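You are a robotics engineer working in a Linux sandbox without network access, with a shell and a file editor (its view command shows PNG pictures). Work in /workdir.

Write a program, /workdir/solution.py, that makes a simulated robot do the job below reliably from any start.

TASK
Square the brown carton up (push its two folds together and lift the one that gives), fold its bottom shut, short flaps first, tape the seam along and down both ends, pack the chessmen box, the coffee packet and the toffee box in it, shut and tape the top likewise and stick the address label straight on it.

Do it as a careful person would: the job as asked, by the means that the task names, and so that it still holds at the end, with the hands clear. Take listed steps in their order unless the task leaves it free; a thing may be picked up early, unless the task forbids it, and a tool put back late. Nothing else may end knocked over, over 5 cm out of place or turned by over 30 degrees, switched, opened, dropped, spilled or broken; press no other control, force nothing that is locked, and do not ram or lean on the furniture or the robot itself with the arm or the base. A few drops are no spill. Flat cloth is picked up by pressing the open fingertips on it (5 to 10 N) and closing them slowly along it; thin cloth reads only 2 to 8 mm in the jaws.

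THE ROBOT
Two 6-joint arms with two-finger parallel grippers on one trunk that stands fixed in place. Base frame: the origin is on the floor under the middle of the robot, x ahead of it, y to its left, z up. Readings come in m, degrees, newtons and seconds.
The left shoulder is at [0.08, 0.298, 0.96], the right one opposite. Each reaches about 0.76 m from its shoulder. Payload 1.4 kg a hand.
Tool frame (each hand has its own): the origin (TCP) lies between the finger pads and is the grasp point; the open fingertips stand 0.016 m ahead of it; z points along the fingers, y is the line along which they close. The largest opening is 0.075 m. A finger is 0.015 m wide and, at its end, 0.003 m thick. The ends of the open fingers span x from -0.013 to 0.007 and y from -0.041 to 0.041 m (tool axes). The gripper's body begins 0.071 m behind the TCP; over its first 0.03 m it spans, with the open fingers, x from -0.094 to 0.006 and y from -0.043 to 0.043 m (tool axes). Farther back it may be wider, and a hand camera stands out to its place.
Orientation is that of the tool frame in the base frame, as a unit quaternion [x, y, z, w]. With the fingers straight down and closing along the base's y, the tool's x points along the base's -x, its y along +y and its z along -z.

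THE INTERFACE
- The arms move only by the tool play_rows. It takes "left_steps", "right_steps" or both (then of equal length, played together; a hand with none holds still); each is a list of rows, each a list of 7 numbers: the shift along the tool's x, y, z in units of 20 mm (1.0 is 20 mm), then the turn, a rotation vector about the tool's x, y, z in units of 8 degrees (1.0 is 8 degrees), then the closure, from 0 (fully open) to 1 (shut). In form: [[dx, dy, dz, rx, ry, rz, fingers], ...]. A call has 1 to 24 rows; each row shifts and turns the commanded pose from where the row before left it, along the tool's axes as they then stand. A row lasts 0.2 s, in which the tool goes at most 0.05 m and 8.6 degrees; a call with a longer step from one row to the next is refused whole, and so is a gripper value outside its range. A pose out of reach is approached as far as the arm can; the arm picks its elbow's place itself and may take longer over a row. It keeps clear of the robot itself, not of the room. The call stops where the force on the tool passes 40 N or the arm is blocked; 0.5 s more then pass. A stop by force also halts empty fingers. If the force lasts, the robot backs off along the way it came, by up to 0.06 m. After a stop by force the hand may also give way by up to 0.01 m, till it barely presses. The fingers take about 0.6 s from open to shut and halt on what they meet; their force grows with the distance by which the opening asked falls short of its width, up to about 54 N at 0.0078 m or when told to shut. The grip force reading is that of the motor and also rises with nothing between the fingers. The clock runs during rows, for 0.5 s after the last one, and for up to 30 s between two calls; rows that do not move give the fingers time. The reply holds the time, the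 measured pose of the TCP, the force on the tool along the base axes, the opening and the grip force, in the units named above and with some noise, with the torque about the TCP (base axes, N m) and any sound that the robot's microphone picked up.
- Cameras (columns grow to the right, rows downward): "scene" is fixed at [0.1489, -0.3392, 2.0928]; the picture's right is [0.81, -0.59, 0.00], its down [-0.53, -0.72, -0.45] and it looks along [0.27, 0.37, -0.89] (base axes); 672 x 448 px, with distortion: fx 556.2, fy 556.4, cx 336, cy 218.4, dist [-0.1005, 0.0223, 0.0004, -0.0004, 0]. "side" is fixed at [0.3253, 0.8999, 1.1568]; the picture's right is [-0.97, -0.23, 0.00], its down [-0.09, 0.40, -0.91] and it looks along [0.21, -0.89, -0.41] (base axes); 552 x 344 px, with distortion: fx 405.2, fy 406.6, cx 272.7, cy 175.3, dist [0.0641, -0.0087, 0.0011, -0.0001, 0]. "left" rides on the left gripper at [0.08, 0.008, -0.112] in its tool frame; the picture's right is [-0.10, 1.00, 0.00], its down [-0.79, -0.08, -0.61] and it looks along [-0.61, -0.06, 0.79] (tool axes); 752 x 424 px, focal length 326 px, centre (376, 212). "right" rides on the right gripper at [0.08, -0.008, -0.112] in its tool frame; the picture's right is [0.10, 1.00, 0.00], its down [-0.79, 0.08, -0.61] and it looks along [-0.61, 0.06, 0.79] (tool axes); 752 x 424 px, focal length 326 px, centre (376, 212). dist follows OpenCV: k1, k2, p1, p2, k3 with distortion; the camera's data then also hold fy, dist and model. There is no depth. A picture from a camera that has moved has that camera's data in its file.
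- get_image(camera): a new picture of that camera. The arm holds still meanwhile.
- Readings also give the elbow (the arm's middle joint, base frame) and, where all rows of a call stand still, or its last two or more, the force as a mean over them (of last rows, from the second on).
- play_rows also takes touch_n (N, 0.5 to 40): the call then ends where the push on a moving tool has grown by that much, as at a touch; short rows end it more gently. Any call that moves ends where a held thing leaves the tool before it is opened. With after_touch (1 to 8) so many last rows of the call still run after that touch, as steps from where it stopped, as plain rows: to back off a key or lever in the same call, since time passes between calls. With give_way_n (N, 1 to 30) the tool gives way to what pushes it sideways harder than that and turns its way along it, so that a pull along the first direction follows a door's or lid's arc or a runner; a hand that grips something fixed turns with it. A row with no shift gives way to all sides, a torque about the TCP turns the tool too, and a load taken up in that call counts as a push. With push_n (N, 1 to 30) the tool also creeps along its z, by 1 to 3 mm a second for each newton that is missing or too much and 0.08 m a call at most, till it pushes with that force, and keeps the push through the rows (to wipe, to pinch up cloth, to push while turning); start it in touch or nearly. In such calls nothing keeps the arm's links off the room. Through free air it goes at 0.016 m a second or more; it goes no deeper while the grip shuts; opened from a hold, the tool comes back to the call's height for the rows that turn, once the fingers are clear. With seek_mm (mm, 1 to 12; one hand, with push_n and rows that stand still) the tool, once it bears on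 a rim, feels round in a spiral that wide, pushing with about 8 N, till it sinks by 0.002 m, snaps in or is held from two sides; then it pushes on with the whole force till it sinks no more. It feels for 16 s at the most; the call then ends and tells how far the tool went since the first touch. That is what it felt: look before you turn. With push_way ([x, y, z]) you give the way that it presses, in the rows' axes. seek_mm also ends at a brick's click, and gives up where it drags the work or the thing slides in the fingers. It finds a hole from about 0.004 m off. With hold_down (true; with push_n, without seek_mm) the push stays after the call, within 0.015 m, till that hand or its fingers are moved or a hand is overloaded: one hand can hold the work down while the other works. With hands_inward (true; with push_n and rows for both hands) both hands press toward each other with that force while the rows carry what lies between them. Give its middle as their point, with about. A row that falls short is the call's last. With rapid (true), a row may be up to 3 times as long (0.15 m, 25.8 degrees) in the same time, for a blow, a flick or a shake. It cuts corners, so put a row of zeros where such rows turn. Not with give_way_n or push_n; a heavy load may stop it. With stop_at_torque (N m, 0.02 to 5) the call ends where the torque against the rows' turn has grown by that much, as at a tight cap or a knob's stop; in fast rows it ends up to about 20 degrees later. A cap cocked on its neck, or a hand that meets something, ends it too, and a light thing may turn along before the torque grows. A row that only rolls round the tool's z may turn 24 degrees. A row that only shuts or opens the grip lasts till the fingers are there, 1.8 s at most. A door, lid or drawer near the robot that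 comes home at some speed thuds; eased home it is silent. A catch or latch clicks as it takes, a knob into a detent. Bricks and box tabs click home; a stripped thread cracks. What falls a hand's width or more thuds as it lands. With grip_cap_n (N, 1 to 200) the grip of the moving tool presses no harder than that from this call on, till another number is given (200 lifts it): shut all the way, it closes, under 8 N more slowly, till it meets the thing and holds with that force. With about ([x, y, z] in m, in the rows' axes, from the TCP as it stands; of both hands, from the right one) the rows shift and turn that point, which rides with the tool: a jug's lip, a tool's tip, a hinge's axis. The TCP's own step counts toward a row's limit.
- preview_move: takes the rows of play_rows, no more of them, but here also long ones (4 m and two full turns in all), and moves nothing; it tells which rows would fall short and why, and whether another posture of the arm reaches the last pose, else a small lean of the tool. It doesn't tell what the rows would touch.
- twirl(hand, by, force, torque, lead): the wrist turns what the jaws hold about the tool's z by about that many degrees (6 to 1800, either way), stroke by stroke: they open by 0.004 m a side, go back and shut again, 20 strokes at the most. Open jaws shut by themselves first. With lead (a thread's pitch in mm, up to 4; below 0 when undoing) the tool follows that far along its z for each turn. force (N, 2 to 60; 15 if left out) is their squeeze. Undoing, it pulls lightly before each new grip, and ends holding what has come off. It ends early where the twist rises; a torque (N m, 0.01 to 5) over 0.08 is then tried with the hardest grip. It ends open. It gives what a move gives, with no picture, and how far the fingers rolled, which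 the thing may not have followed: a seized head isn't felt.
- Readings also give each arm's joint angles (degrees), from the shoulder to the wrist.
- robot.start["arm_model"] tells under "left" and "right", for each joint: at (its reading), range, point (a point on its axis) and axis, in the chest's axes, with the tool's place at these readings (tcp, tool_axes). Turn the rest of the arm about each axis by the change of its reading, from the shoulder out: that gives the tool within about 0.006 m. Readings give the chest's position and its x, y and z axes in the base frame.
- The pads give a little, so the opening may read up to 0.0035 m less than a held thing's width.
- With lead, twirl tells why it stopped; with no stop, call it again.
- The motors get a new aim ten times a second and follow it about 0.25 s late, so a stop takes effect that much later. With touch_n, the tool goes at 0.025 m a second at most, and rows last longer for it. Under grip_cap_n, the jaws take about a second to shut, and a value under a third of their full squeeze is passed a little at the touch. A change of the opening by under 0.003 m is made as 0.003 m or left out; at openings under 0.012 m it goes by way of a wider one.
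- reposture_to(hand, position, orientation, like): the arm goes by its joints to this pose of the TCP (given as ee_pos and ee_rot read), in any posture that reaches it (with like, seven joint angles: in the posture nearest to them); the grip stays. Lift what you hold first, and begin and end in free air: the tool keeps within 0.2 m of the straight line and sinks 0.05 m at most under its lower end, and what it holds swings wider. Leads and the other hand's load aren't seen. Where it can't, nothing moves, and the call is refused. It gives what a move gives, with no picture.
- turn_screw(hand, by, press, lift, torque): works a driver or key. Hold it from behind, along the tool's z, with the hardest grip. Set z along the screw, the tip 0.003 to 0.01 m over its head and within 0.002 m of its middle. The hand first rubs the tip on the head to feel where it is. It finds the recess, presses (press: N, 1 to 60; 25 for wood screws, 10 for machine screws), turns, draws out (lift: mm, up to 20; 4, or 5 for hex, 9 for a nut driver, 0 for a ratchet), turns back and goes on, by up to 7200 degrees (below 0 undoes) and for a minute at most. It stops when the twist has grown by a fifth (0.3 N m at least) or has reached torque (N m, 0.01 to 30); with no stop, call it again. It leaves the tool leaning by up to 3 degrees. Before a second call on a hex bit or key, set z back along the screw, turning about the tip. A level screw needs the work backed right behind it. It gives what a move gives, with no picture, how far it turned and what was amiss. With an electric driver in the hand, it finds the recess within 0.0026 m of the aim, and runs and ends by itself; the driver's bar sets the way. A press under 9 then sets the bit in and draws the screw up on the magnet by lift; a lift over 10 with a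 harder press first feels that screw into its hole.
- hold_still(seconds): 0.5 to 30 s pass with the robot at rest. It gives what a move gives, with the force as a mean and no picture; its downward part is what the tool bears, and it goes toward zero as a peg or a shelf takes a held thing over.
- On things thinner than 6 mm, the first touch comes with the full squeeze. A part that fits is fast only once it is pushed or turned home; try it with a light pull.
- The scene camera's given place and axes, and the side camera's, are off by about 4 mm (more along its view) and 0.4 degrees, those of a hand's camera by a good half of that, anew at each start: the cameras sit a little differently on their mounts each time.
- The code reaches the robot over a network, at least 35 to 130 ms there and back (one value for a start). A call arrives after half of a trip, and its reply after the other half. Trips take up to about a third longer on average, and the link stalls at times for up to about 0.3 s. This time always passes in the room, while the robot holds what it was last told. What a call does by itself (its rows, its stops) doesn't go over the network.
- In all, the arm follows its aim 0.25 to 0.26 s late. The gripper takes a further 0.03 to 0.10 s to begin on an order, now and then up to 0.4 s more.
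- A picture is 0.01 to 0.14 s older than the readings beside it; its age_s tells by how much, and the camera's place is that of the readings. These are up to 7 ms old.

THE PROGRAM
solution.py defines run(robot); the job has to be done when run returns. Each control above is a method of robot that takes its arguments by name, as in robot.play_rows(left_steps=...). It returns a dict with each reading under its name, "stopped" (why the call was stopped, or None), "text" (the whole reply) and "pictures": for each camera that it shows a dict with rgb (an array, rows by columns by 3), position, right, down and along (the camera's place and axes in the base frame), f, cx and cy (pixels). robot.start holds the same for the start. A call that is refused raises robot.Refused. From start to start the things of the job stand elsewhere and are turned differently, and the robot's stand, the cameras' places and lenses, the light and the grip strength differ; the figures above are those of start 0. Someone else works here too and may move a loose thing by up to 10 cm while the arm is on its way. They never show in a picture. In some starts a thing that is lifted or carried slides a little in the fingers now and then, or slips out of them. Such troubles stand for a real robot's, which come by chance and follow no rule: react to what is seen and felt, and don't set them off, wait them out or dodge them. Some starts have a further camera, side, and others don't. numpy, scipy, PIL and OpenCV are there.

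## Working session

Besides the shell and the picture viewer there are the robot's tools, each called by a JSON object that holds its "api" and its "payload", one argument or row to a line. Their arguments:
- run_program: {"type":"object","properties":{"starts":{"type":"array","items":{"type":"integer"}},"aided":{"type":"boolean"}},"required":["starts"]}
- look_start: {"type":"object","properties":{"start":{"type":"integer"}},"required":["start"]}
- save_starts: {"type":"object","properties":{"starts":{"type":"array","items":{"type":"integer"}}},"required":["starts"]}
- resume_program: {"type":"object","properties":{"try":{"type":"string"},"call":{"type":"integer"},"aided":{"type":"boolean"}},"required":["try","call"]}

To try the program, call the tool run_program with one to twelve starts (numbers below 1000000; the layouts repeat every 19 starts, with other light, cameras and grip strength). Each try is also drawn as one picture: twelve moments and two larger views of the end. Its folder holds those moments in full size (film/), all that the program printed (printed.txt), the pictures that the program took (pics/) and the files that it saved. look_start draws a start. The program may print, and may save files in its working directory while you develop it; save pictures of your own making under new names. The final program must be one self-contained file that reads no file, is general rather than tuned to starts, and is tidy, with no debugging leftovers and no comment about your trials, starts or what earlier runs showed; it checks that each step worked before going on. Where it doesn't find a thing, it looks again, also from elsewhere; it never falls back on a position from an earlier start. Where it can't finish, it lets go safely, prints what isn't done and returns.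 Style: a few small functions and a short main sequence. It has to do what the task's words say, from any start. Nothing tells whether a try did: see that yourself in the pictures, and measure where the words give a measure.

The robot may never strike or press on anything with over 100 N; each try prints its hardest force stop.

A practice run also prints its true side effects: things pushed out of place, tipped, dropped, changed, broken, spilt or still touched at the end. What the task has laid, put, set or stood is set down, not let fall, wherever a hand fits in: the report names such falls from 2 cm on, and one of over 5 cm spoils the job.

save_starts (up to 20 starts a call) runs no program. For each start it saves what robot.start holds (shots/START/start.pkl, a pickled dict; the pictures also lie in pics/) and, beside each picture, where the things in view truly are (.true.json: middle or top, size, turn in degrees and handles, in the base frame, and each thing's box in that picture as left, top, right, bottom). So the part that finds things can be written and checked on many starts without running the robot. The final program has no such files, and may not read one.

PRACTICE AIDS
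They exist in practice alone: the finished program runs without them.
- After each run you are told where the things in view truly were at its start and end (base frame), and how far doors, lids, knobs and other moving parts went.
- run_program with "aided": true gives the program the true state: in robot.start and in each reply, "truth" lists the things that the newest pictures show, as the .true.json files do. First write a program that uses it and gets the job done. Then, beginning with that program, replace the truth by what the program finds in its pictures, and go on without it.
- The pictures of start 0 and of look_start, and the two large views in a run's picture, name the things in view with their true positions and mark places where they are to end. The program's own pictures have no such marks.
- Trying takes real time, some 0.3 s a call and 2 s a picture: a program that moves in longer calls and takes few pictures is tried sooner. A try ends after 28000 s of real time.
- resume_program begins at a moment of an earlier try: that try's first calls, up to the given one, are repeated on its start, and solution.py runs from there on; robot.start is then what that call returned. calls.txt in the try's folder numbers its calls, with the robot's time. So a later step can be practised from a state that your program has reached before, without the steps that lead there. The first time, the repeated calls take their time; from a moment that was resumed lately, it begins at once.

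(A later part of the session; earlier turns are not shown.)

```bash
cd /workdir && cat src/45_fold.py src/50_tape.py src/60_label.py
```

```text
def pusher(carton, side, fold, along, R, finger=0.0, out=0.058):
    """A fingertip that pushes on the outside of a flap; R is in the carton's axes."""
    flap = carton.flap(side, fold)
    T = tip(at(flap, (along, -CARD - 0.003, out)), carton.pose[:3, :3] @ R, (0.002, finger, TIP - 0.002))
    return Step(T, (6, 4)[side % 2] * ramp(fold, -1, 10) * flap[:3, 1])


def on_far_flap(carton, fold):
    R = leaning(0, np.interp(fold, (0, 90, 170), (0, 15, 30)), np.interp(fold, (30, 90), (-28, -8)))
    return pusher(carton, 1, fold, np.interp(fold, (32, 52, 90), (-0.053, -0.04, -0.005)), R)


def on_left_flap(carton, fold):
    return pusher(carton, 2, fold, 0.075, leaning(-90, np.interp(fold, (-20, 20), (40, 50))))


def astride(carton, fold):
    """The right hand, open around its long flap, with the inner finger on the near short flap."""
    return pusher(carton, 3, fold, 0.065, HOLD[:3, :3], out=0.05)


def holder(carton, along, aside=0.0):
    """The right hand's pose with a fingertip on each shut flap."""
    return carton.pose @ tip((along, aside, TOP), leaning(52, 57), (0.007, 0, TIP))


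def bracing(step, push, axis):
    """A step of the hand that holds the carton, with most of the other hand's push along an axis taken up."""
    return Step(step.T, step.wrench[:3] - 0.75 * (push.wrench[:3] @ axis) * axis)


def fold_far(b, room):
    """The left hand starts the far short flap in its jaws and then creases it so far in that it stays level."""
    c = room.things["carton"]
    upright, aside = c.flap(0, 0) @ HOLD, c.flap(0, -12) @ HOLD
    folds = np.linspace(8, (165 if c.under[0] < 45 else 156) + 8 * (c.over[1] > 60), 17)
    if c.over[1] < 25:
        way = [c.flap(1, a) @ on_flap(-0.005, 0.053, 38, 1) for a in np.linspace(c.over[1], 57, 6)]
        b.closure["left"] = 0.3
        room.travel("left", back(way[0], 0.05), keep=0.02)
        b.move(left=way[0], speed=0.08)
        clamp(b, "left", CARD)
        b.move(left=way, right=[blend(upright, aside, s) for s in np.linspace(0, 1, 6)], spin=25)
        b.wait(4)
        c.over[1] = 30
        b.move(left=way[3], right=upright)
        b.grip("left", 0.6, 2)
        b.move(left=back(way[3], 0.05), speed=0.1)
    b.closure["left"] = 1
    way = [on_far_flap(c, a) for a in folds]
    room.travel("left", way[0].T, keep=0.02)
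    c.over[1] = 88
    held = [bracing(Step(blend(upright, aside, ramp(a, 80, 120))), push, c.pose[:3, 0]) for a, push in zip(folds, way)]
    for part in (slice(9), slice(9, None)):
        b.move(left=way[part], right=held[part], speed=0.07)
        check(b, room, "flap 1")
        if (b.lag("left") - b.lag("right")) @ c.pose[:3, 0] > 0.02:
            c.over[1] = 16
            b.move(left=way[0].T, right=upright, speed=0.07)
            raise Trouble("the far short flap jams")
    b.wait(10)
    b.move(left=[way[-3].T, way[-6].T, back(way[-7].T, 0.1)], right=[aside, upright], speed=0.1)


def fold_near(b, room):
    """The left hand creases the near short flap; the right one holds it down until the left long flap lies over it."""
    c = room.things["carton"]
    way = [pusher(c, 3, a, -0.025, leaning(-90, np.interp(a, (30, 90), (45, 27)), np.interp(a, (30, 90), (0, -20)))) for a in range(-20, 101, 10)]
    room.travel("left", up(way[0].T, 0.03), keep=0.02)
    c.over[3] = 55
    b.move(left=way, speed=0.07)
    check(b, room, "flap 3")
    b.move(left=back(way[-3].T, 0.1))
    way = [on_left_flap(c, a) for a in range(-20, 91, 10)]
    room.travel("left", way[0].T, keep=0.02)
    b.closure["right"] = 0.63
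    b.move(right=c.flap(0, 0) @ pose(0.012 * Y) @ HOLD, speed=0.03)
    b.move(right=[up(astride(c, 20).T, 0.01), astride(c, 20).T, astride(c, 40).T] + [astride(c, a) for a in range(60, 101, 10)], speed=0.08)
    check(b, room, "astride")
    held = [bracing(astride(c, 100), push, c.pose[:3, 1]) for push in way]
    b.move(left=way[:9], right=held[:9], speed=0.07)
    check(b, room, "started")
    if (b.lag("left") - b.lag("right")) @ c.pose[:3, 1] > 0.028:
        b.move(left=way[0], right=held[0], speed=0.07)
        raise Trouble("the long flap catches on a short one")
    c.over[2:] = 50, 80
    b.move(left=way[9:], right=held[9:], speed=0.07)
    check(b, room, "flap 2")
    b.move(left=[s.T for s in way[:4:-1]], speed=0.1)


def fold_long(b, room):
    """The left hand presses its long flap down, the right one folds the other and then holds both."""
    c = room.things["carton"]
    way = [pusher(c, 2, a, -0.085, leaning(-95, 55)).T for a in range(30, 91, 15)]
    b.closure["left"] = 1
    room.travel("left", way[0], keep=0.01)
    c.over[1:] = 90
    b.move(left=way + [Step(way[-1], -15 * Z)], speed=0.1)
    check(b, room, "again")
    if c.over[0] < 15:
        way = [c.flap(0, a) @ on_flap(-0.055, 0.053, -58, -1) for a in range(0, 51, 10)]
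        b.move(right=[c.flap(0, 0) @ pose(0.012 * Y * (b.closure["right"] < 1)) @ HOLD, way[0]], speed=0.08)
        clamp(b, "right", CARD)
        b.move(right=way, spin=25)
        c.over[0] = 26
        b.move(right=way[3])
        b.grip("right", 0.6, 2)
        b.move(right=pose(0.04 * c.flap(0, 30)[:3, 2]) @ way[3])
    way = [pusher(c, 0, a, np.interp(a, (40, 90), (0.06, 0.07)), leaning(np.interp(a, (20, 90), (25, 52)), 57), finger=-0.039) for a in range(0, 91, 15)]
    b.closure["right"] = 0
    room.travel("right", up(way[0].T, 0.03), keep=0.008)
    c.over[0] = 90
    b.move(right=way + [Step(holder(c, 0.04), -18 * Z)], speed=0.07)
    b.move(left=back(b.goal["left"].T, 0.08))
    check(b, room, "shut")


def fold(b, room):
    """Fold the standing carton's upper end shut, short flaps first. The right hand stays on it."""
    room.sealed = False
    if room.things["carton"].over.max() < 15:
        bring(b, room, room.places["work"].pose)
    if room.things["carton"].over[0] < 15:
        hold(b, room)
    if room.things["carton"].over[2] < 30:
        fold_far(b, room)
        fold_near(b, room)
    fold_long(b, room)


END = LONG / 2 + CARD + RADIUS
TAPING = gun_grip(10)


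def roller(carton, grip, x, z, slope, force=(0, 0, 0)):
    """The gun's roller on the line of the seam, at a height over the shut flaps."""
    return Step(carton.pose @ gun_at((x, 0, z + TOP), X, slope) @ grip, carton.pose[:3, :3] @ force, at(inv(grip), ROLLER))


def sidestep(carton):
    """The right hand's way off the seam."""
    return [up(holder(carton, along, aside), z) for along, aside, z in ((0.04, 0, 0.008), (0.025, -0.05, 0.015), (-0.05, -0.125, 0.03))]


def move_gun(b, room, places, then=lambda T: [], fits=None):
    """The left hand lays the gun on one of these places, from where it can go on to the poses then(place)."""
    gun = room.things["gun"]
    grips = [gun_grip(lean, -1) for lean in (35, 25, 45, 15, 5, -3)]
    options = [({"left": from_above(grip, T, gun.pose) + then(T)}, 0.2 * effort(T, gun.pose) + 0.05 * k, (grip, T)) for T in places for k, grip in enumerate(grips)]
    grip, T = require(room.choose(options, ("gun", "fingers"), 0.055, fits and (lambda option: fits(gun.moved(option[1])))), "the tape gun can't be moved")
    pick(b, room, "left", "gun", grip)
    put(b, room, "left", T)
    find(b, room, "gun")


def park_gun(b, room):
    """Lay the gun out of the carton's way and so that the left hand can take it for taping."""
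    def clear(gun):
        return room.besides(**room.places).spare(gun, ("gun",), 0.09) / 0.08

    gun = room.things["gun"]
    if not room.choose([({"left": from_above(TAPING, gun.pose)}, 0, gun)], ("gun", "fingers"), 0.055, clear):
        places = [T @ MODELS["gun"].pose for T in grid(range(20, 45, 3), range(48, 79, 3), range(-70, 1, 10))]
        move_gun(b, room, places, partial(from_above, TAPING), clear)


def actual_grip(view, tool):
    """How the gun sits in the left hand, from the rims of its hub and its roll in that hand's picture."""
    rims = ROLL + disc(0.0368, (0.0247, 0.025), 12), ROLL + disc(0.0525, (0.0242, 0.0245), 12)
    view.hidden[:] = False
    x, met = fit([view] * 2, [view.score("red"), view.score("warm")], lambda x: [view.local(at(tool @ nudge(x) @ inv(TAPING), rim)) for rim in rims],
                 np.array([0.008, 0.0005, 0.005, 0.5, 6, 0.5]), (0.016, 0.012, 0.008, 0.004, 0.002, 0.001))
    print("   gun in hand", (x * [1e3, 1e3, 1e3, 1, 1, 1]).round(1), round(met, 2))  # dbg
    require(met > 0.5 and abs(x[4]) < 9 and abs(x[0]) < 0.018, "the tape gun has slid in the fingers")
    return TAPING @ inv(nudge(x))


def lead_roller(b, carton, grip, *way, speed=0.03, rest=0):
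    """Draw the roller through these points and tell where it has got to."""
    b.move(left=[roller(carton, grip, *point) for point in way], speed=speed, rest=rest)
    rolled(b, carton, grip)  # dbg
    return at(inv(carton.pose) @ b.tool("left") @ inv(grip), ROLLER) - TOP * Z


def tape_near_end(draw):
    """Roll up the near wall, lead the roller over the edge against the tape's pull and press it on the flaps."""
    draw((-END - 0.02, -0.043, 84), (-END, -0.043, 84), (-END, -0.043, 84, 6 * X), rest=3)
    draw((-END, -0.008, 84, 5.5 * X))
    draw((-END, -0.002, 84, 2 * X), (0.005 - END, RADIUS + 0.005, 80, X))
    x = -0.09
    for _ in range(6):
        lag = -0.09 - draw((x, RADIUS + 0.002, 75, 0.5 * X))[0]
        if lag < 0.005:
            return require(draw((x, RADIUS, 75, -12 * Z))[2] > -0.01, "the roller is off the carton")
        x += lag
    raise Trouble("the tape gun is stuck")


def tape_far_end(b, draw):
    """Keep the roller pressed down until it drops off the edge, roll down the wall and tilt the blade into the tape."""
    require(any(draw((x, RADIUS, 48, (0.5, 0, -7)))[2] < 0 for x in (0.13, 0.14, 0.15, 0.16)), "the roller doesn't pass the edge")
    wall = draw((END + 0.022, -0.005, 44), (END + 0.02, -0.027, 40), (END + 0.004, -0.027, 40), (END + 0.004, -0.027, 40, -5 * X), rest=1)[0]
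    draw((wall - 0.001, -0.027, 40, -6 * X), (wall - 0.001, -0.035, 40, -6 * X))
    whole = "snap" not in b.heard
    draw((wall - 0.001, -0.047, 40, -6 * X))
    b.heard = ""
    for slope in range(49, 66, 4):
        draw((wall - 0.001, -0.047, slope, -6 * X))
        if "snap" in b.heard:
            break
    draw((wall + 0.005, -0.047, slope), (END + 0.04, -0.04, 55))
    require("snap" in b.heard, "the tape isn't cut")
    require(whole, "the tape has torn")


def bare_spots(views, carton):
    """How many places along the seam and down its ends show plain card."""
    spots = [((x, 0, TOP), Z) for x in np.arange(-0.095, 0.1, 0.005)] + [((end * (LONG / 2 + CARD), 0, TOP - z), end * X) for end in (-1, 1) for z in (0.018, 0.024, 0.03)]
    middles, normals = np.moveaxis(spots, 1, 0)
    points, contrasts = at(carton.pose, middles[:, None] + np.outer((-0.011, 0.011, -0.045, 0.045), Y)), []
    for view in views:
        rays = at(inv(carton.pose), view.pose[:3, 3]) - middles
        facing = (rays * normals).sum(1) > 0.35 * np.linalg.norm(rays, axis=1)
        contrasts.append(np.where(facing, sample(view.score("tape"), view.project(points)) @ (0.5, 0.5, -0.5, -0.5), np.nan))
    print("   tape", (100 * np.nan_to_num(np.fmax.reduce(contrasts), nan=0.99)[[*range(0, 39, 4), *range(39, 45)]]).astype(int))  # dbg
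    return (np.fmax.reduce(contrasts) < 0.08).sum()


def tape(b, room):
    """The left hand draws the gun up the near end, along the seam and down the far end; the right hand holds the carton."""
    rest(b, room, "left")
    c = find(b, room, "carton")
    pick(b, room, "left", "gun", TAPING)
    room.travel("left", roller(c, TAPING, -END - 0.025, -0.02, 84).T, keep=0.02, rest=1)
    draw = partial(lead_roller, b, c, actual_grip(View(b, "left"), b.tool("left")))
    tape_near_end(draw)
    b.heard = ""
    b.move(right=sidestep(c), speed=0.1)
    draw((-0.02, RADIUS, 62, (0.5, 0, -12)), (0.09, RADIUS, 50, (0.5, 0, -12)), speed=0.04)
    require("rip" in b.heard, "no tape comes off the roll")
    b.move(right=[up(holder(c, -0.02), 0.03), holder(c, -0.02), Step(holder(c, -0.02), -18 * Z)], speed=0.1)
    draw((0.1, RADIUS, 48, (0.5, 0, -7)))
    tape_far_end(b, draw)
    b.move(right=[b.goal["right"].T, up(b.goal["right"].T, 0.04)])
    rest(b, room, "right")
    put(b, room, "left", room.things["gun"].pose)
    rest(b, room, "left")
    views = look(b)
    require(bare_spots(views, confirm(b, room, "carton", views)) < 2, "the tape has a gap")
    room.sealed = True


STRIP = 0.0285
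STUCK, HINGE = pose((0, 0.025, TOP)), np.array([-STRIP, 0.038, 0])


def mirrored(hand, T):
    """Poses that are given for the left hand, as this hand takes them."""
    M = np.diag([1, 1 if hand == "left" else -1, 1, 1])
    return M @ T @ M


def pinch(hand, azimuth):
    """The tool's pose in the label's frame, with the jaws on a corner of its free end."""
    return mirrored(hand, tip(HINGE - (0.011 + 0.0001 * max(0, azimuth - 70)) * X, turn(Z, -azimuth) @ aim(X, -Y), (-0.018, 0, 0)))


def peeling(hand, bend, twist):
    """Poses of the label's bent-up end as it rises about the other end, and last above that."""
    tipped = tip(-HINGE, turn(X, twist), -HINGE)
    arc = [tipped @ tip(HINGE + 3 * STRIP * (X - turn(Y, slope) @ X), turn(Y, bend), HINGE) for slope in np.linspace(14, bend + 12, 4)]
    return mirrored(hand, arc + [up(arc[-1], 0.04)])


def taking(hand, bend, twist):
    """Likewise, but first as the fingers come under that end and bend it up."""
    bent = mirrored(hand, tip(HINGE, turn(X, twist) @ turn(Y, bend), HINGE))
    return np.array([up(bent, 0.0006 * (24 - bend)), bent, *peeling(hand, bend, twist)[1:]])


def easiest(room, hand, azimuth, T, way, least, *skip):
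    """This way of the label's end over the pose T, with the bend and twist that suit the hand best; or None."""
    options = []
    for bend, twist in product((22, 30, 38), (0, 10, 20, 30)) if way is taking else product((25, 32, 40, 48), [0]):
        poses = T @ way(hand, bend, twist) @ pinch(hand, azimuth)
        options.append(({hand: [back(poses[0], 0.035), *poses]}, abs(bend - (28 if way is taking else 40)) / 60 + twist / 45, list(way(hand, bend, twist))))
    return room.choose(options, ("label", "feeder", *skip), 0.03 if way is taking else 0.005, least=least)


PINCHES = [(hand, azimuth) for azimuth in (50, 60, 40, 70, 80, 90) for hand in HANDS[::-1]]


def wiper(place, azimuth, x, y=0.0, z=0.0):
    """A fingertip on the label; y counts toward its own arm."""
    return place @ tip((x, -y * np.sign(azimuth), z), leaning(azimuth, 50), (0.007, 0, TIP))


def label_plan(room, pinches, least):
    """Which hand takes and lays the label, and how, and from where the other one wipes it; or None."""
    for hand, azimuth in pinches:
        other, spot = HANDS[hand == "left"], mirrored(hand, STUCK)
        place = room.things["carton"].pose @ spot
        wipes = [({other: [wiper(place, a, *p) for p in ((0.04, 0.08, 0.03), (0.05,), (-0.05,))]}, abs(abs(a) - 95) / 400, a) for a in np.arange(40, 131, 10) * np.sign(spot[1, 3])]
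        if ((lay := easiest(room, hand, azimuth, place, peeling, least)) and (wiping := room.choose(wipes, ("label", "fingers"), 0.03, least=least))
                and (take := easiest(room, hand, azimuth, room.things["label"].pose, taking, least))):
            room.why = (hand, azimuth, *(Rot.from_matrix(w[1][:3, :3]).as_euler("XYZ", degrees=True)[1::-1].round() for w in (take, lay)), wiping)  # dbg
            return SimpleNamespace(hand=hand, other=other, spot=spot, grip=pinch(hand, azimuth), take=take, lay=lay[::-1], wiping=wiping)
    return None


def push_feeder(b, room):
    """Push the feeder's left corner a little away from the trunk."""
    label = room.things["label"].pose
    ways = [(hand, lean, [label @ tip((x, 0.054, z), turn(Y, lean) @ R) for x, z in ((-0.042, 0.03), (-0.042, -0.019), (0.0, -0.019), (-0.025, -0.019), (-0.025, 0.04))])
            for lean in (8, 15, 22) for hand, R in zip(HANDS, (leaning(-90, 35), leaning(90, 0)))]
    hand, way = require(room.choose([({hand: way}, lean / 50, (hand, way)) for hand, lean, way in ways], ("label", "feeder"), 0), "the feeder is out of reach")
    print("push feeder", hand, room.ease)  # dbg
    b.closure[hand] = 1
    room.travel(hand, way[0], keep=0.015, rest=1)
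    confirm(b, room, "label")
    b.move(**{hand: [way[1], Step(way[2], 6 * label[:3, 0] - 2 * Z)]}, speed=0.04)
    check(b, room, "pushed")
    b.move(**{hand: way[3:]}, speed=0.06)
    rest(b, room, hand)
    find(b, room, "label")


def ready_label(b, room):
    """Slide the feeder or the carton, if need be, to where the hands have room for the label."""
    def pinches(least):
        return [p for p in PINCHES if easiest(room, *p, room.things["label"].pose, taking, least, "carton")]

    home = room.homes.setdefault("label", room.things["label"].pose)
    for _ in range(3):
        if all(azimuth > 80 for _, azimuth in pinches(0.4)) and effort(home, room.things["label"].pose) < 0.08:
            push_feeder(b, room)
    usable = require(pinches(0.2), "the label is out of reach")
    for _ in range(4):
        if plan := label_plan(room, usable, 0.2):
            return plan
        carton = room.things["carton"]
        places = sorted((up(T, carton.pose[2, 3]) for T in grid(range(38, 49, 2), range(10, 29, 3), range(0, 51, 10))), key=partial(effort, carton.pose))
        goals = (c for least in (0.7, 0.3) for c in map(carton.moved, places) if room.spare(c, ("carton",), 0.05) > 0.015 and label_plan(room.besides(carton=c), usable, least))
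        slide(b, room, require(next(goals, None), "there is no room to stick the label on").pose, 10)
    raise Trouble("the carton doesn't slide")


def take_label(b, room, plan):
    hand = plan.hand
    if hand == "left":
        room.travel("right", pose((0.36, -0.46, 0.98), leaning(30, 20)))
    b.closure[hand] = 0.57
    room.travel(hand, back(room.things["label"].pose @ plan.take[0] @ plan.grip, 0.035), keep=0.015, rest=2)
    way = list(confirm(b, room, "label").pose @ plan.take @ plan.grip)
    b.move(**{hand: [back(way[0], 0.03), *way[:2]]}, speed=0.03, rest=1)
    check(b, room, "under")
    b.grip(hand, 1, 3, grip_cap_n=200)
    check(b, room, "pinched")
    room.held[hand] = ("label", plan.grip)
    b.move(**{hand: way[2:]}, speed=0.05)


def hanging(T, droop):
    """The label as strips that hang from its near end; T is its pose if it were flat."""
    T, strips = T @ pose(-2 * STRIP * X), []
    for share in (0, 1, 0.45, 0.1):
        T = T @ spun(Y, share * droop)
        strips.append(at(T, block((0, STRIP), (-0.038, 0.038), (0, 0.0003))))
        T = T @ pose(STRIP * X)
    return np.array(strips)


def seen_pinch(b, room, hand, views):
    """The grip in which the pictures show the label."""
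    grip = room.held[hand][1]
    x, met = fit(views, [v.score("white") for v in views], lambda x: [v.local(hanging(b.tool(hand) @ nudge(x) @ inv(grip), 9 + x[6])) for v in views],
                 np.array([0.004, 0.002, 0.004, 0.5, 8, 0.5, 6]), (0.03, 0.02, 0.012, 0.006, 0.003, 0.003))
    print("   hangs", round(met, 2), (x * [1e3, 1e3, 1e3, 1, 1, 1, 1]).round(1))  # dbg
    if met <= 0.45 and locate(room, "label", look(b), [room.things["label"]]):
        let_go(b, room, hand, 0.03)
    require(met > 0.45, "the label isn't in the fingers")
    return grip @ inv(nudge(x[:6] * [1, 1, 1, 0, 1, 0]))


def lay_label(b, room, plan):
    """Look at the label in the hand and lay it on the carton, far end first."""
    hand, other = plan.hand, plan.other
    hover = room.things["carton"].pose @ plan.spot @ plan.lay[0]
    room.travel(hand, hover @ plan.grip, keep=0.04)
    b.closure[other] = 0
    sights = [(viewpoint(at(hover, -0.02 * Z), np.sign(plan.wiping) * azimuth, slant, 0.34, roll), slant / 100 - azimuth / 100)
              for azimuth, slant, roll in product(range(30, 111, 20), (30, 40, 48, 56), range(-60, 61, 30))]
    room.travel(other, require(room.choose([({other: [T, back(T, -0.015)]}, cost, [T]) for T, cost in sights], (), 0.075), "the label can't be looked at")[0], rest=2)
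    print("   sight", room.ease)  # dbg
    views = look(b)
    grip, place = seen_pinch(b, room, hand, [v for v in views if v.camera != hand]), confirm(b, room, "carton", views).pose @ plan.spot
    b.closure[other] = 0.6
    room.travel(other, wiper(place, plan.wiping, 0.04, 0.1, 0.03))
    b.move(**{hand: list(place @ plan.lay @ grip)}, speed=0.04)
    check(b, room, "laid")


def wipe_label(b, room, plan):
    """Hold the label down with the other hand's fingertips while the first lets go, and wipe it flat."""
    hand, other, finger = plan.hand, plan.other, partial(wiper, room.things["carton"].pose @ plan.spot, plan.wiping)
    b.move(**{other: [finger(0.04, 0.022, 0.03), finger(0.04, 0.022), Step(finger(0.04, 0.022), -8 * Z)]}, speed=0.06, rest=2)
    let_go(b, room, hand, 0.014)
    del room.things["label"]
    b.move(**{hand: back(b.goal[hand].T, 0.04)}, speed=0.02)
    check(b, room, "out")
    rest(b, room, hand)
    dabs = [step for x in (0.014, -0.014, -0.043, 0.048) for step in (finger(x, z=0.015), finger(x), Step(finger(x), -8 * Z), finger(x, z=0.012))]
    b.move(**{other: [finger(0.04, 0.022, 0.012), *dabs[:-1], Step(finger(-0.05), -7 * Z), finger(-0.05), finger(-0.05, z=0.03)]}, speed=0.04)
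    rest(b, room, other)
    check(b, room, "wiped")


def address(b, room):
    """Stick the label on, and see that it is straight."""
    if "label" in room.things:
        if not room.held:
            room.labelling = ready_label(b, room)
            print("label", *room.why)  # dbg
            take_label(b, room, room.labelling)
        lay_label(b, room, room.labelling)
        wipe_label(b, room, room.labelling)
    place, views = MODELS["label"].moved(find(b, room, "carton").pose @ room.labelling.spot), look(b)
    met, label = refine(views, [v.score("white") for v in views], place, place.spread())
    report(room, "label", label, met, 0)  # dbg
    print("   label off", np.round(apart(label.pose, place.pose), 3))  # dbg
    require(met > 0.5 and apart(label.pose, place.pose)[1] < 8, "the label isn't straight on the carton")
```

```bash
cd /workdir && for s in 66 71 80 84; do echo "### $s"; sed -n '/^== 8/,/^== 11/p' runs/085_start$s/printed.txt | grep -v "^ *see" | cut -c1-200; done
```

```text
### 66
== 8 pack the chessmen box #349 t=623 cpu=50
  bring right 0 [0.405 0.106 0.794] yaw=49.1 z=1.00 a=91 un=[90 90 90 90] ov=[0 2 2 0] -> [0.39 0.24] (1.0, 0.04)
 held #363 [0.403 0.104 0.793] yaw=48.1 z=1.00 a=93 un=[90 90 90 90] ov=[1 1 1 0] | r [-3  0  0] 0d F=[-3 -3  2] o=2.4 
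 gripped #379  | r [-2  0 -1] 0d F=[6 1 1] o=54.9 
 put #382  | r [-3  2  0] 0d F=[0 1 0] o=54.9 
 gripped #397  | l [3 2 2] 1d F=[ 3 -2  2] o=54.9 
 down #405 [0.392 0.242 0.793] yaw=47.8 z=1.00 a=93 un=[90 90 90 90] ov=[1 1 1 0] | l [2 0 5] 0d F=[1 0 0] o=54.9 
 stowed #407 [0.391 0.243 0.793] yaw=48.2 z=1.00 a=93 un=[90 90 90 90] ov=[1 1 1 0] | l [1 0 2] 0d F=[-5  1 -2] o=61.9 
    inside ches [-18  22 -25] y1 t0
== 9 pack the coffee packet #407 t=692 cpu=54
 gripped #421  | r [-2  0 -2] 0d F=[0 0 0] o=55.3 
 put #424  | r [-1  2  1] 0d F=[-2 -1  0] o=55.3 
 pushed #439 [0.391 0.243 0.793] yaw=48.1 z=1.00 a=93 un=[90 90 90 90] ov=[-5  1  1  0] | l [19 -1  5] 4d F=[-3  0  7] o=0.0 
    inside ches [-18  24 -25] y2 t0
 gripped #447  | l [2 1 1] 0d F=[-4  3  1] o=55.3 
 down #455 [0.391 0.243 0.793] yaw=48.2 z=1.00 a=93 un=[90 90 90 90] ov=[0 1 1 0] | l [ 0  1 16] 0d F=[-2  3 28] o=55.3 
Trouble: the coffee packet isn't down in the carton
   at pack/stow/require #455 [55.3, 74.9] snap
 put #459  | l [ 3 -1  5] 0d F=[ 1 -1  0] o=55.3 
 pushed #475 [0.391 0.243 0.793] yaw=48.1 z=1.00 a=93 un=[90 90 90 90] ov=[-7  1  1  0] | l [18 -1  5] 4d F=[ 1 -1  8] o=0.0 
    inside ches [-22  39 -25] y3 t0
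 gripped #483  | l [3 2 1] 1d F=[-5  3  0] o=55.3 
 down #491 [0.391 0.243 0.793] yaw=48.1 z=1.00 a=93 un=[90 90 90 90] ov=[1 1 1 0] | l [1 1 5] 0d F=[0 2 1] o=55.3 
 stowed #493 [0.393 0.242 0.793] yaw=47.8 z=1.00 a=93 un=[90 90 90 90] ov=[0 1 1 0] | l [ 1 -1  1] 0d F=[-4  1 -3] o=63.3 
    inside ches [-22  40 -25] y3 t0 coff [-15 -29 -27] y2 t3
== 10 pack the toffee box #493 t=815 cpu=61
 gripped #507  | r [-1  1  1] 0d F=[ 5 -1  1] o=49.3 
 put #510  | r [1 3 4] 1d F=[0 0 6] o=49.3 
 gripped #524  | l [4 1 2] 0d F=[-1  2 -1] o=49.3 
 down #532 [0.393 0.242 0.793] yaw=47.8 z=1.00 a=93 un=[90 90 90 90] ov=[0 1 1 0] | l [ 2 -1  4] 0d F=[ 0 -1  0] o=49.3 
 stowed #534 [0.393 0.242 0.793] yaw=47.8 z=1.00 a=93 un=[90 90 90 90] ov=[0 1 1 0] | l [3 1 3] 0d F=[-4  2 -3] o=57.4 
    inside ches [-22  40 -25] y3 t0 coff [-16 -29 -27] y2 t3 toff [-22  -1  13] y-1 t1
== 11 shut and tape the top #534 t=868 cpu=64
### 71
== 8 pack the chessmen box #341 t=618 cpu=56
  bring right 0 [0.405 0.118 0.794] yaw=48.7 z=1.00 a=92 un=[90 90 90 90] ov=[1 3 1 1] -> [0.39 0.25] (1.0, 0.04)
 held #355 [0.406 0.119 0.793] yaw=48.4 z=1.00 a=93 un=[90 90 90 90] ov=[1 1 1 0] | r [-1 -1  2] 0d F=[-1 -1  0] o=2.5 
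 gripped #371  | r [ 1  1 -1] 0d F=[-2 -1  0] o=54.9 
 put #374  | r [1 1 4] 0d F=[0 0 0] o=54.9 
 gripped #389  | l [ 1 -1  4] 0d F=[-4  2  1] o=55.0 
 down #397 [0.388 0.258 0.793] yaw=48.4 z=1.00 a=93 un=[90 90 90 90] ov=[2 1 1 0] | l [ 1 -1  4] 1d F=[0 1 2] o=54.9 
 stowed #399 [0.388 0.258 0.793] yaw=48.4 z=1.00 a=93 un=[90 90 90 90] ov=[2 1 1 0] | l [1 2 1] 0d F=[-4  0 -2] o=61.9 
    inside ches [-18  18 -25] y1 t0
== 9 pack the coffee packet #399 t=690 cpu=60
 gripped #413  | r [-1  1  1] 0d F=[-1  0  0] o=55.4 
 put #416  | r [-1  1  4] 0d F=[-6 -4  0] o=55.4 
 pushed #431 [0.388 0.258 0.793] yaw=48.3 z=1.00 a=93 un=[90 90 90 90] ov=[-3  1  1  0] | l [16 -3  5] 4d F=[4 1 5] o=0.0 
    inside ches [-16  22 -25] y4 t0
 gripped #440  | l [1 0 4] 0d F=[-2  3  1] o=55.4 
 down #449 [0.388 0.258 0.793] yaw=48.3 z=1.00 a=93 un=[90 90 90 90] ov=[0 1 1 0] | l [-3 -1 16] 1d F=[ 0  3 28] o=55.4 
Trouble: the coffee packet isn't down in the carton
   at pack/stow/require #449 [55.4, 75.0] snap
   travel left lacks 0.015
 put #453  | l [ 3 -1  7] 1d F=[0 1 0] o=55.4 
 pushed #468 [0.388 0.258 0.793] yaw=48.3 z=1.00 a=93 un=[90 90 90 90] ov=[-4  1  1  0] | l [14 -1  5] 3d F=[-1  1  7] o=0.0 
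    inside ches [-17  27 -25] y3 t0
 gripped #477  | l [ 2 -1  5] 1d F=[0 0 0] o=55.5 
 down #486 [0.388 0.258 0.793] yaw=48.3 z=1.00 a=93 un=[90 90 90 90] ov=[-1  1  1  0] | l [-2  0 15] 1d F=[ 0  3 29] o=55.4 
Trouble: the coffee packet isn't down in the carton
   at pack/stow/require #486 [55.4, 75.0] snap
   travel left lacks 0.015
 put #490  | l [2 1 6] 1d F=[-2  4  0] o=55.4 
 pushed #505 [0.387 0.259 0.793] yaw=47.7 z=1.00 a=93 un=[90 90 90 90] ov=[-5  1  1  0] | l [17 -1  4] 4d F=[ 2 -1  8] o=0.0 
    inside ches [-33  46 -25] y-1 t3
 gripped #514  | l [2 2 6] 1d F=[0 0 0] o=55.4 
 down #523 [0.388 0.258 0.793] yaw=47.8 z=1.00 a=93 un=[90 90 90 90] ov=[0 1 1 0] | l [1 0 5] 0d F=[0 0 2] o=55.4 
 stowed #525 [0.391 0.256 0.793] yaw=47.1 z=1.00 a=93 un=[90 90 90 90] ov=[0 1 1 0] | l [1 3 1] 1d F=[-4  2 -2] o=63.4 
    inside ches [-33  47 -25] y-0 t3 coff [-16 -30 -27] y1 t3
== 10 pack the toffee box #525 t=901 cpu=76
 gripped #539  | r [0 0 1] 0d F=[ 0  1 -1] o=49.0 
 put #542  | r [-1  1  4] 0d F=[-2  0  0] o=49.0 
 gripped #556  | l [3 1 5] 1d F=[0 0 0] o=49.0 
 down #564 [0.391 0.256 0.793] yaw=47.1 z=1.00 a=93 un=[90 90 90 90] ov=[0 1 1 0] | l [1 0 6] 1d F=[-1  0  4] o=49.0 
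 stowed #566 [0.391 0.256 0.793] yaw=47.1 z=1.00 a=93 un=[90 90 90 90] ov=[0 1 1 0] | l [0 2 2] 1d F=[6 1 2] o=57.1 
    inside ches [-33  47 -25] y-0 t3 coff [-16 -30 -27] y2 t3 toff [-20  -4  11] y-0 t4
== 11 shut and tape the top #566 t=954 cpu=79
### 80
== 8 pack the chessmen box #346 t=616 cpu=48
  bring right 0 [0.395 0.108 0.794] yaw=48.2 z=1.00 a=92 un=[90 90 90 90] ov=[1 2 1 1] -> [0.38 0.24] (1.0, 0.04)
 held #360 [0.393 0.112 0.793] yaw=47.7 z=1.00 a=93 un=[90 90 90 90] ov=[2 1 1 0] | r [-2  2 -1] 0d F=[-1 -1  1] o=2.4 
 gripped #376  | r [1 1 2] 0d F=[-2  0  0] o=55.0 
 put #379  | r [-1  1  3] 0d F=[-1  0  1] o=55.0 
 gripped #393  | l [ 4 -1  3] 0d F=[-3  4  1] o=55.0 
 down #401 [0.38  0.25  0.793] yaw=48.3 z=1.00 a=93 un=[90 90 90 90] ov=[1 1 1 0] | l [ 4 -1  3] 0d F=[-1  0  1] o=55.0 
 stowed #403 [0.38  0.25  0.793] yaw=48.2 z=1.00 a=93 un=[90 90 90 90] ov=[1 1 1 0] | l [4 0 2] 0d F=[-1  2 -3] o=61.8 
    inside ches [-18  19 -25] y1 t0
== 9 pack the coffee packet #403 t=687 cpu=52
 gripped #417  | r [ 1  2 -1] 0d F=[0 0 0] o=55.7 
 put #420  | r [1 0 3] 0d F=[-3 -2  1] o=55.7 
 pushed #435 [0.38  0.25  0.793] yaw=48.1 z=1.00 a=93 un=[90 90 90 90] ov=[-3  1  1  0] | l [20 -2  2] 4d F=[1 0 8] o=0.0 
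    inside ches [-19  21 -25] y2 t0
 gripped #443  | l [ 3 -1  2] 0d F=[ 2 -1  2] o=55.7 
 down #451 [0.381 0.249 0.793] yaw=47.8 z=1.00 a=93 un=[90 90 90 90] ov=[-2  1  1  0] | l [ 2 -1  5] 0d F=[-1  0  1] o=55.2 
 stowed #453 [0.384 0.247 0.793] yaw=47.6 z=1.00 a=93 un=[90 90 90 90] ov=[-2  1  1  0] | l [ 4 -1  1] 0d F=[-3  0 -3] o=63.4 
    inside ches [-21  40 -25] y4 t0 coff [-16 -29 -27] y1 t3
== 10 pack the toffee box #453 t=754 cpu=56
 gripped #467  | r [1 2 1] 0d F=[-4 -2  0] o=49.3 
 put #470  | r [3 2 5] 1d F=[-2  0  1] o=49.3 
 gripped #484  | l [3 0 2] 0d F=[0 1 0] o=49.1 
 down #493 [0.384 0.247 0.793] yaw=47.6 z=1.00 a=93 un=[90 90 90 90] ov=[-2  1  1  0] | l [5 0 4] 0d F=[0 1 0] o=49.1 
 stowed #495 [0.384 0.247 0.793] yaw=47.6 z=1.00 a=93 un=[90 90 90 90] ov=[-2  1  1  0] | l [4 0 1] 0d F=[5 0 1] o=57.2 
    inside ches [-21  40 -25] y4 t0 coff [-16 -29 -27] y1 t3 toff [-13  -5  13] y0 t1
== 11 shut and tape the top #495 t=810 cpu=59
### 84
== 8 pack the chessmen box #313 t=582 cpu=40
  bring right 0 [0.406 0.111 0.794] yaw=48.9 z=1.00 a=90 un=[90 90 90 90] ov=[1 2 1 1] -> [0.39 0.24] (1.0, 0.04)
 held #327 [0.41  0.107 0.793] yaw=48.3 z=1.00 a=90 un=[90 90 90 90] ov=[0 1 1 0] | r [-2  0 -2] 0d F=[1 1 1] o=2.5 
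 gripped #343  | r [ 0 -1  2] 1d F=[-4  0  2] o=57.5 
 put #346  | r [ 7  7 14] 3d F=[-4 -3  6] o=55.0 
 gripped #360  | l [-5  0 -1] 0d F=[ 2 -1 -1] o=55.0 
 down #369 [0.39  0.246 0.793] yaw=48.5 z=1.00 a=90 un=[90 90 90 90] ov=[0 1 1 0] | l [-3 -2  1] 0d F=[-1  0 -1] o=55.0 
 stowed #371 [0.389 0.248 0.793] yaw=49.6 z=1.00 a=90 un=[90 90 90 90] ov=[0 1 1 0] | l [-5  0  1] 0d F=[-1  2 -2] o=61.9 
    inside ches [-23  22 -25] y-1 t0
== 9 pack the coffee packet #371 t=656 cpu=45
 gripped #385  | r [-1  1  0] 0d F=[0 0 0] o=55.4 
 put #388  | r [-1  1  1] 0d F=[-6 -5  0] o=55.4 
 pushed #403 [0.39  0.248 0.795] yaw=49.5 z=1.00 a=90 un=[90 90 90 90] ov=[-6  1  1  0] | l [19 -3  2] 5d F=[3 0 9] o=0.0 
    inside ches [-22  23 -25] y0 t1
 gripped #411  | l [-5  0  1] 0d F=[ 4 -4  1] o=55.7 
 down #419 [0.389 0.248 0.793] yaw=49.5 z=1.00 a=90 un=[90 90 90 90] ov=[1 1 1 0] | l [-9 -3 15] 1d F=[ 2  4 31] o=56.4 
Trouble: the coffee packet isn't down in the carton
   at pack/stow/require #419 [56.4, 75.0] snap
 put #423  | l [-4 -1  2] 0d F=[ 0  0 -1] o=56.1 
 pushed #438 [0.391 0.248 0.795] yaw=49.5 z=1.00 a=90 un=[90 90 90 90] ov=[-6  1  1  0] | l [19 -2  2] 5d F=[-2 -1 11] o=0.0 
    inside ches [-24  26 -25] y2 t1
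 gripped #446  | l [-5  1 -1] 0d F=[ 3 -2  0] o=55.7 
 down #454 [0.39  0.248 0.793] yaw=49.9 z=1.00 a=90 un=[90 90 90 90] ov=[1 1 1 0] | l [-3  0  1] 1d F=[ 1 -1  1] o=55.7 
 stowed #456 [0.39  0.248 0.793] yaw=50.0 z=1.00 a=90 un=[90 90 90 90] ov=[1 1 1 0] | l [-6 -1 -5] 0d F=[ 0  1 -1] o=62.6 
    inside ches [-24  40 -25] y7 t0 coff [-12 -27 -26] y2 t0
== 10 pack the toffee box #456 t=783 cpu=52
 dragged #469 [0.389 0.248 0.793] yaw=50.1 z=1.00 a=90 un=[90 90 90 90] ov=[1 1 1 0] | l [-5 -1 -2] 1d F=[6 0 5] o=0.0 
 gripped #483  | l [-4 -2  0] 0d F=[ 7 -1  0] o=49.0 
 put #486  | l [-4 -2  4] 1d F=[-2  0  2] o=49.0 
 gripped #501  | l [-4 -1  1] 1d F=[-4  2  0] o=49.5 
 down #509 [0.39  0.248 0.793] yaw=50.0 z=1.00 a=90 un=[90 90 90 90] ov=[1 1 1 0] | l [-6 -2  1] 0d F=[0 0 3] o=49.5 
 stowed #511 [0.39  0.248 0.793] yaw=50.0 z=1.00 a=90 un=[90 90 90 90] ov=[1 1 1 0] | l [-6  0 -4] 0d F=[ 0  0 -2] o=57.3 
    inside ches [-24  40 -25] y7 t0 coff [-12 -27 -26] y2 t0 toff [-25   3  13] y2 t3
== 11 shut and tape the top #511 t=855 cpu=57
```

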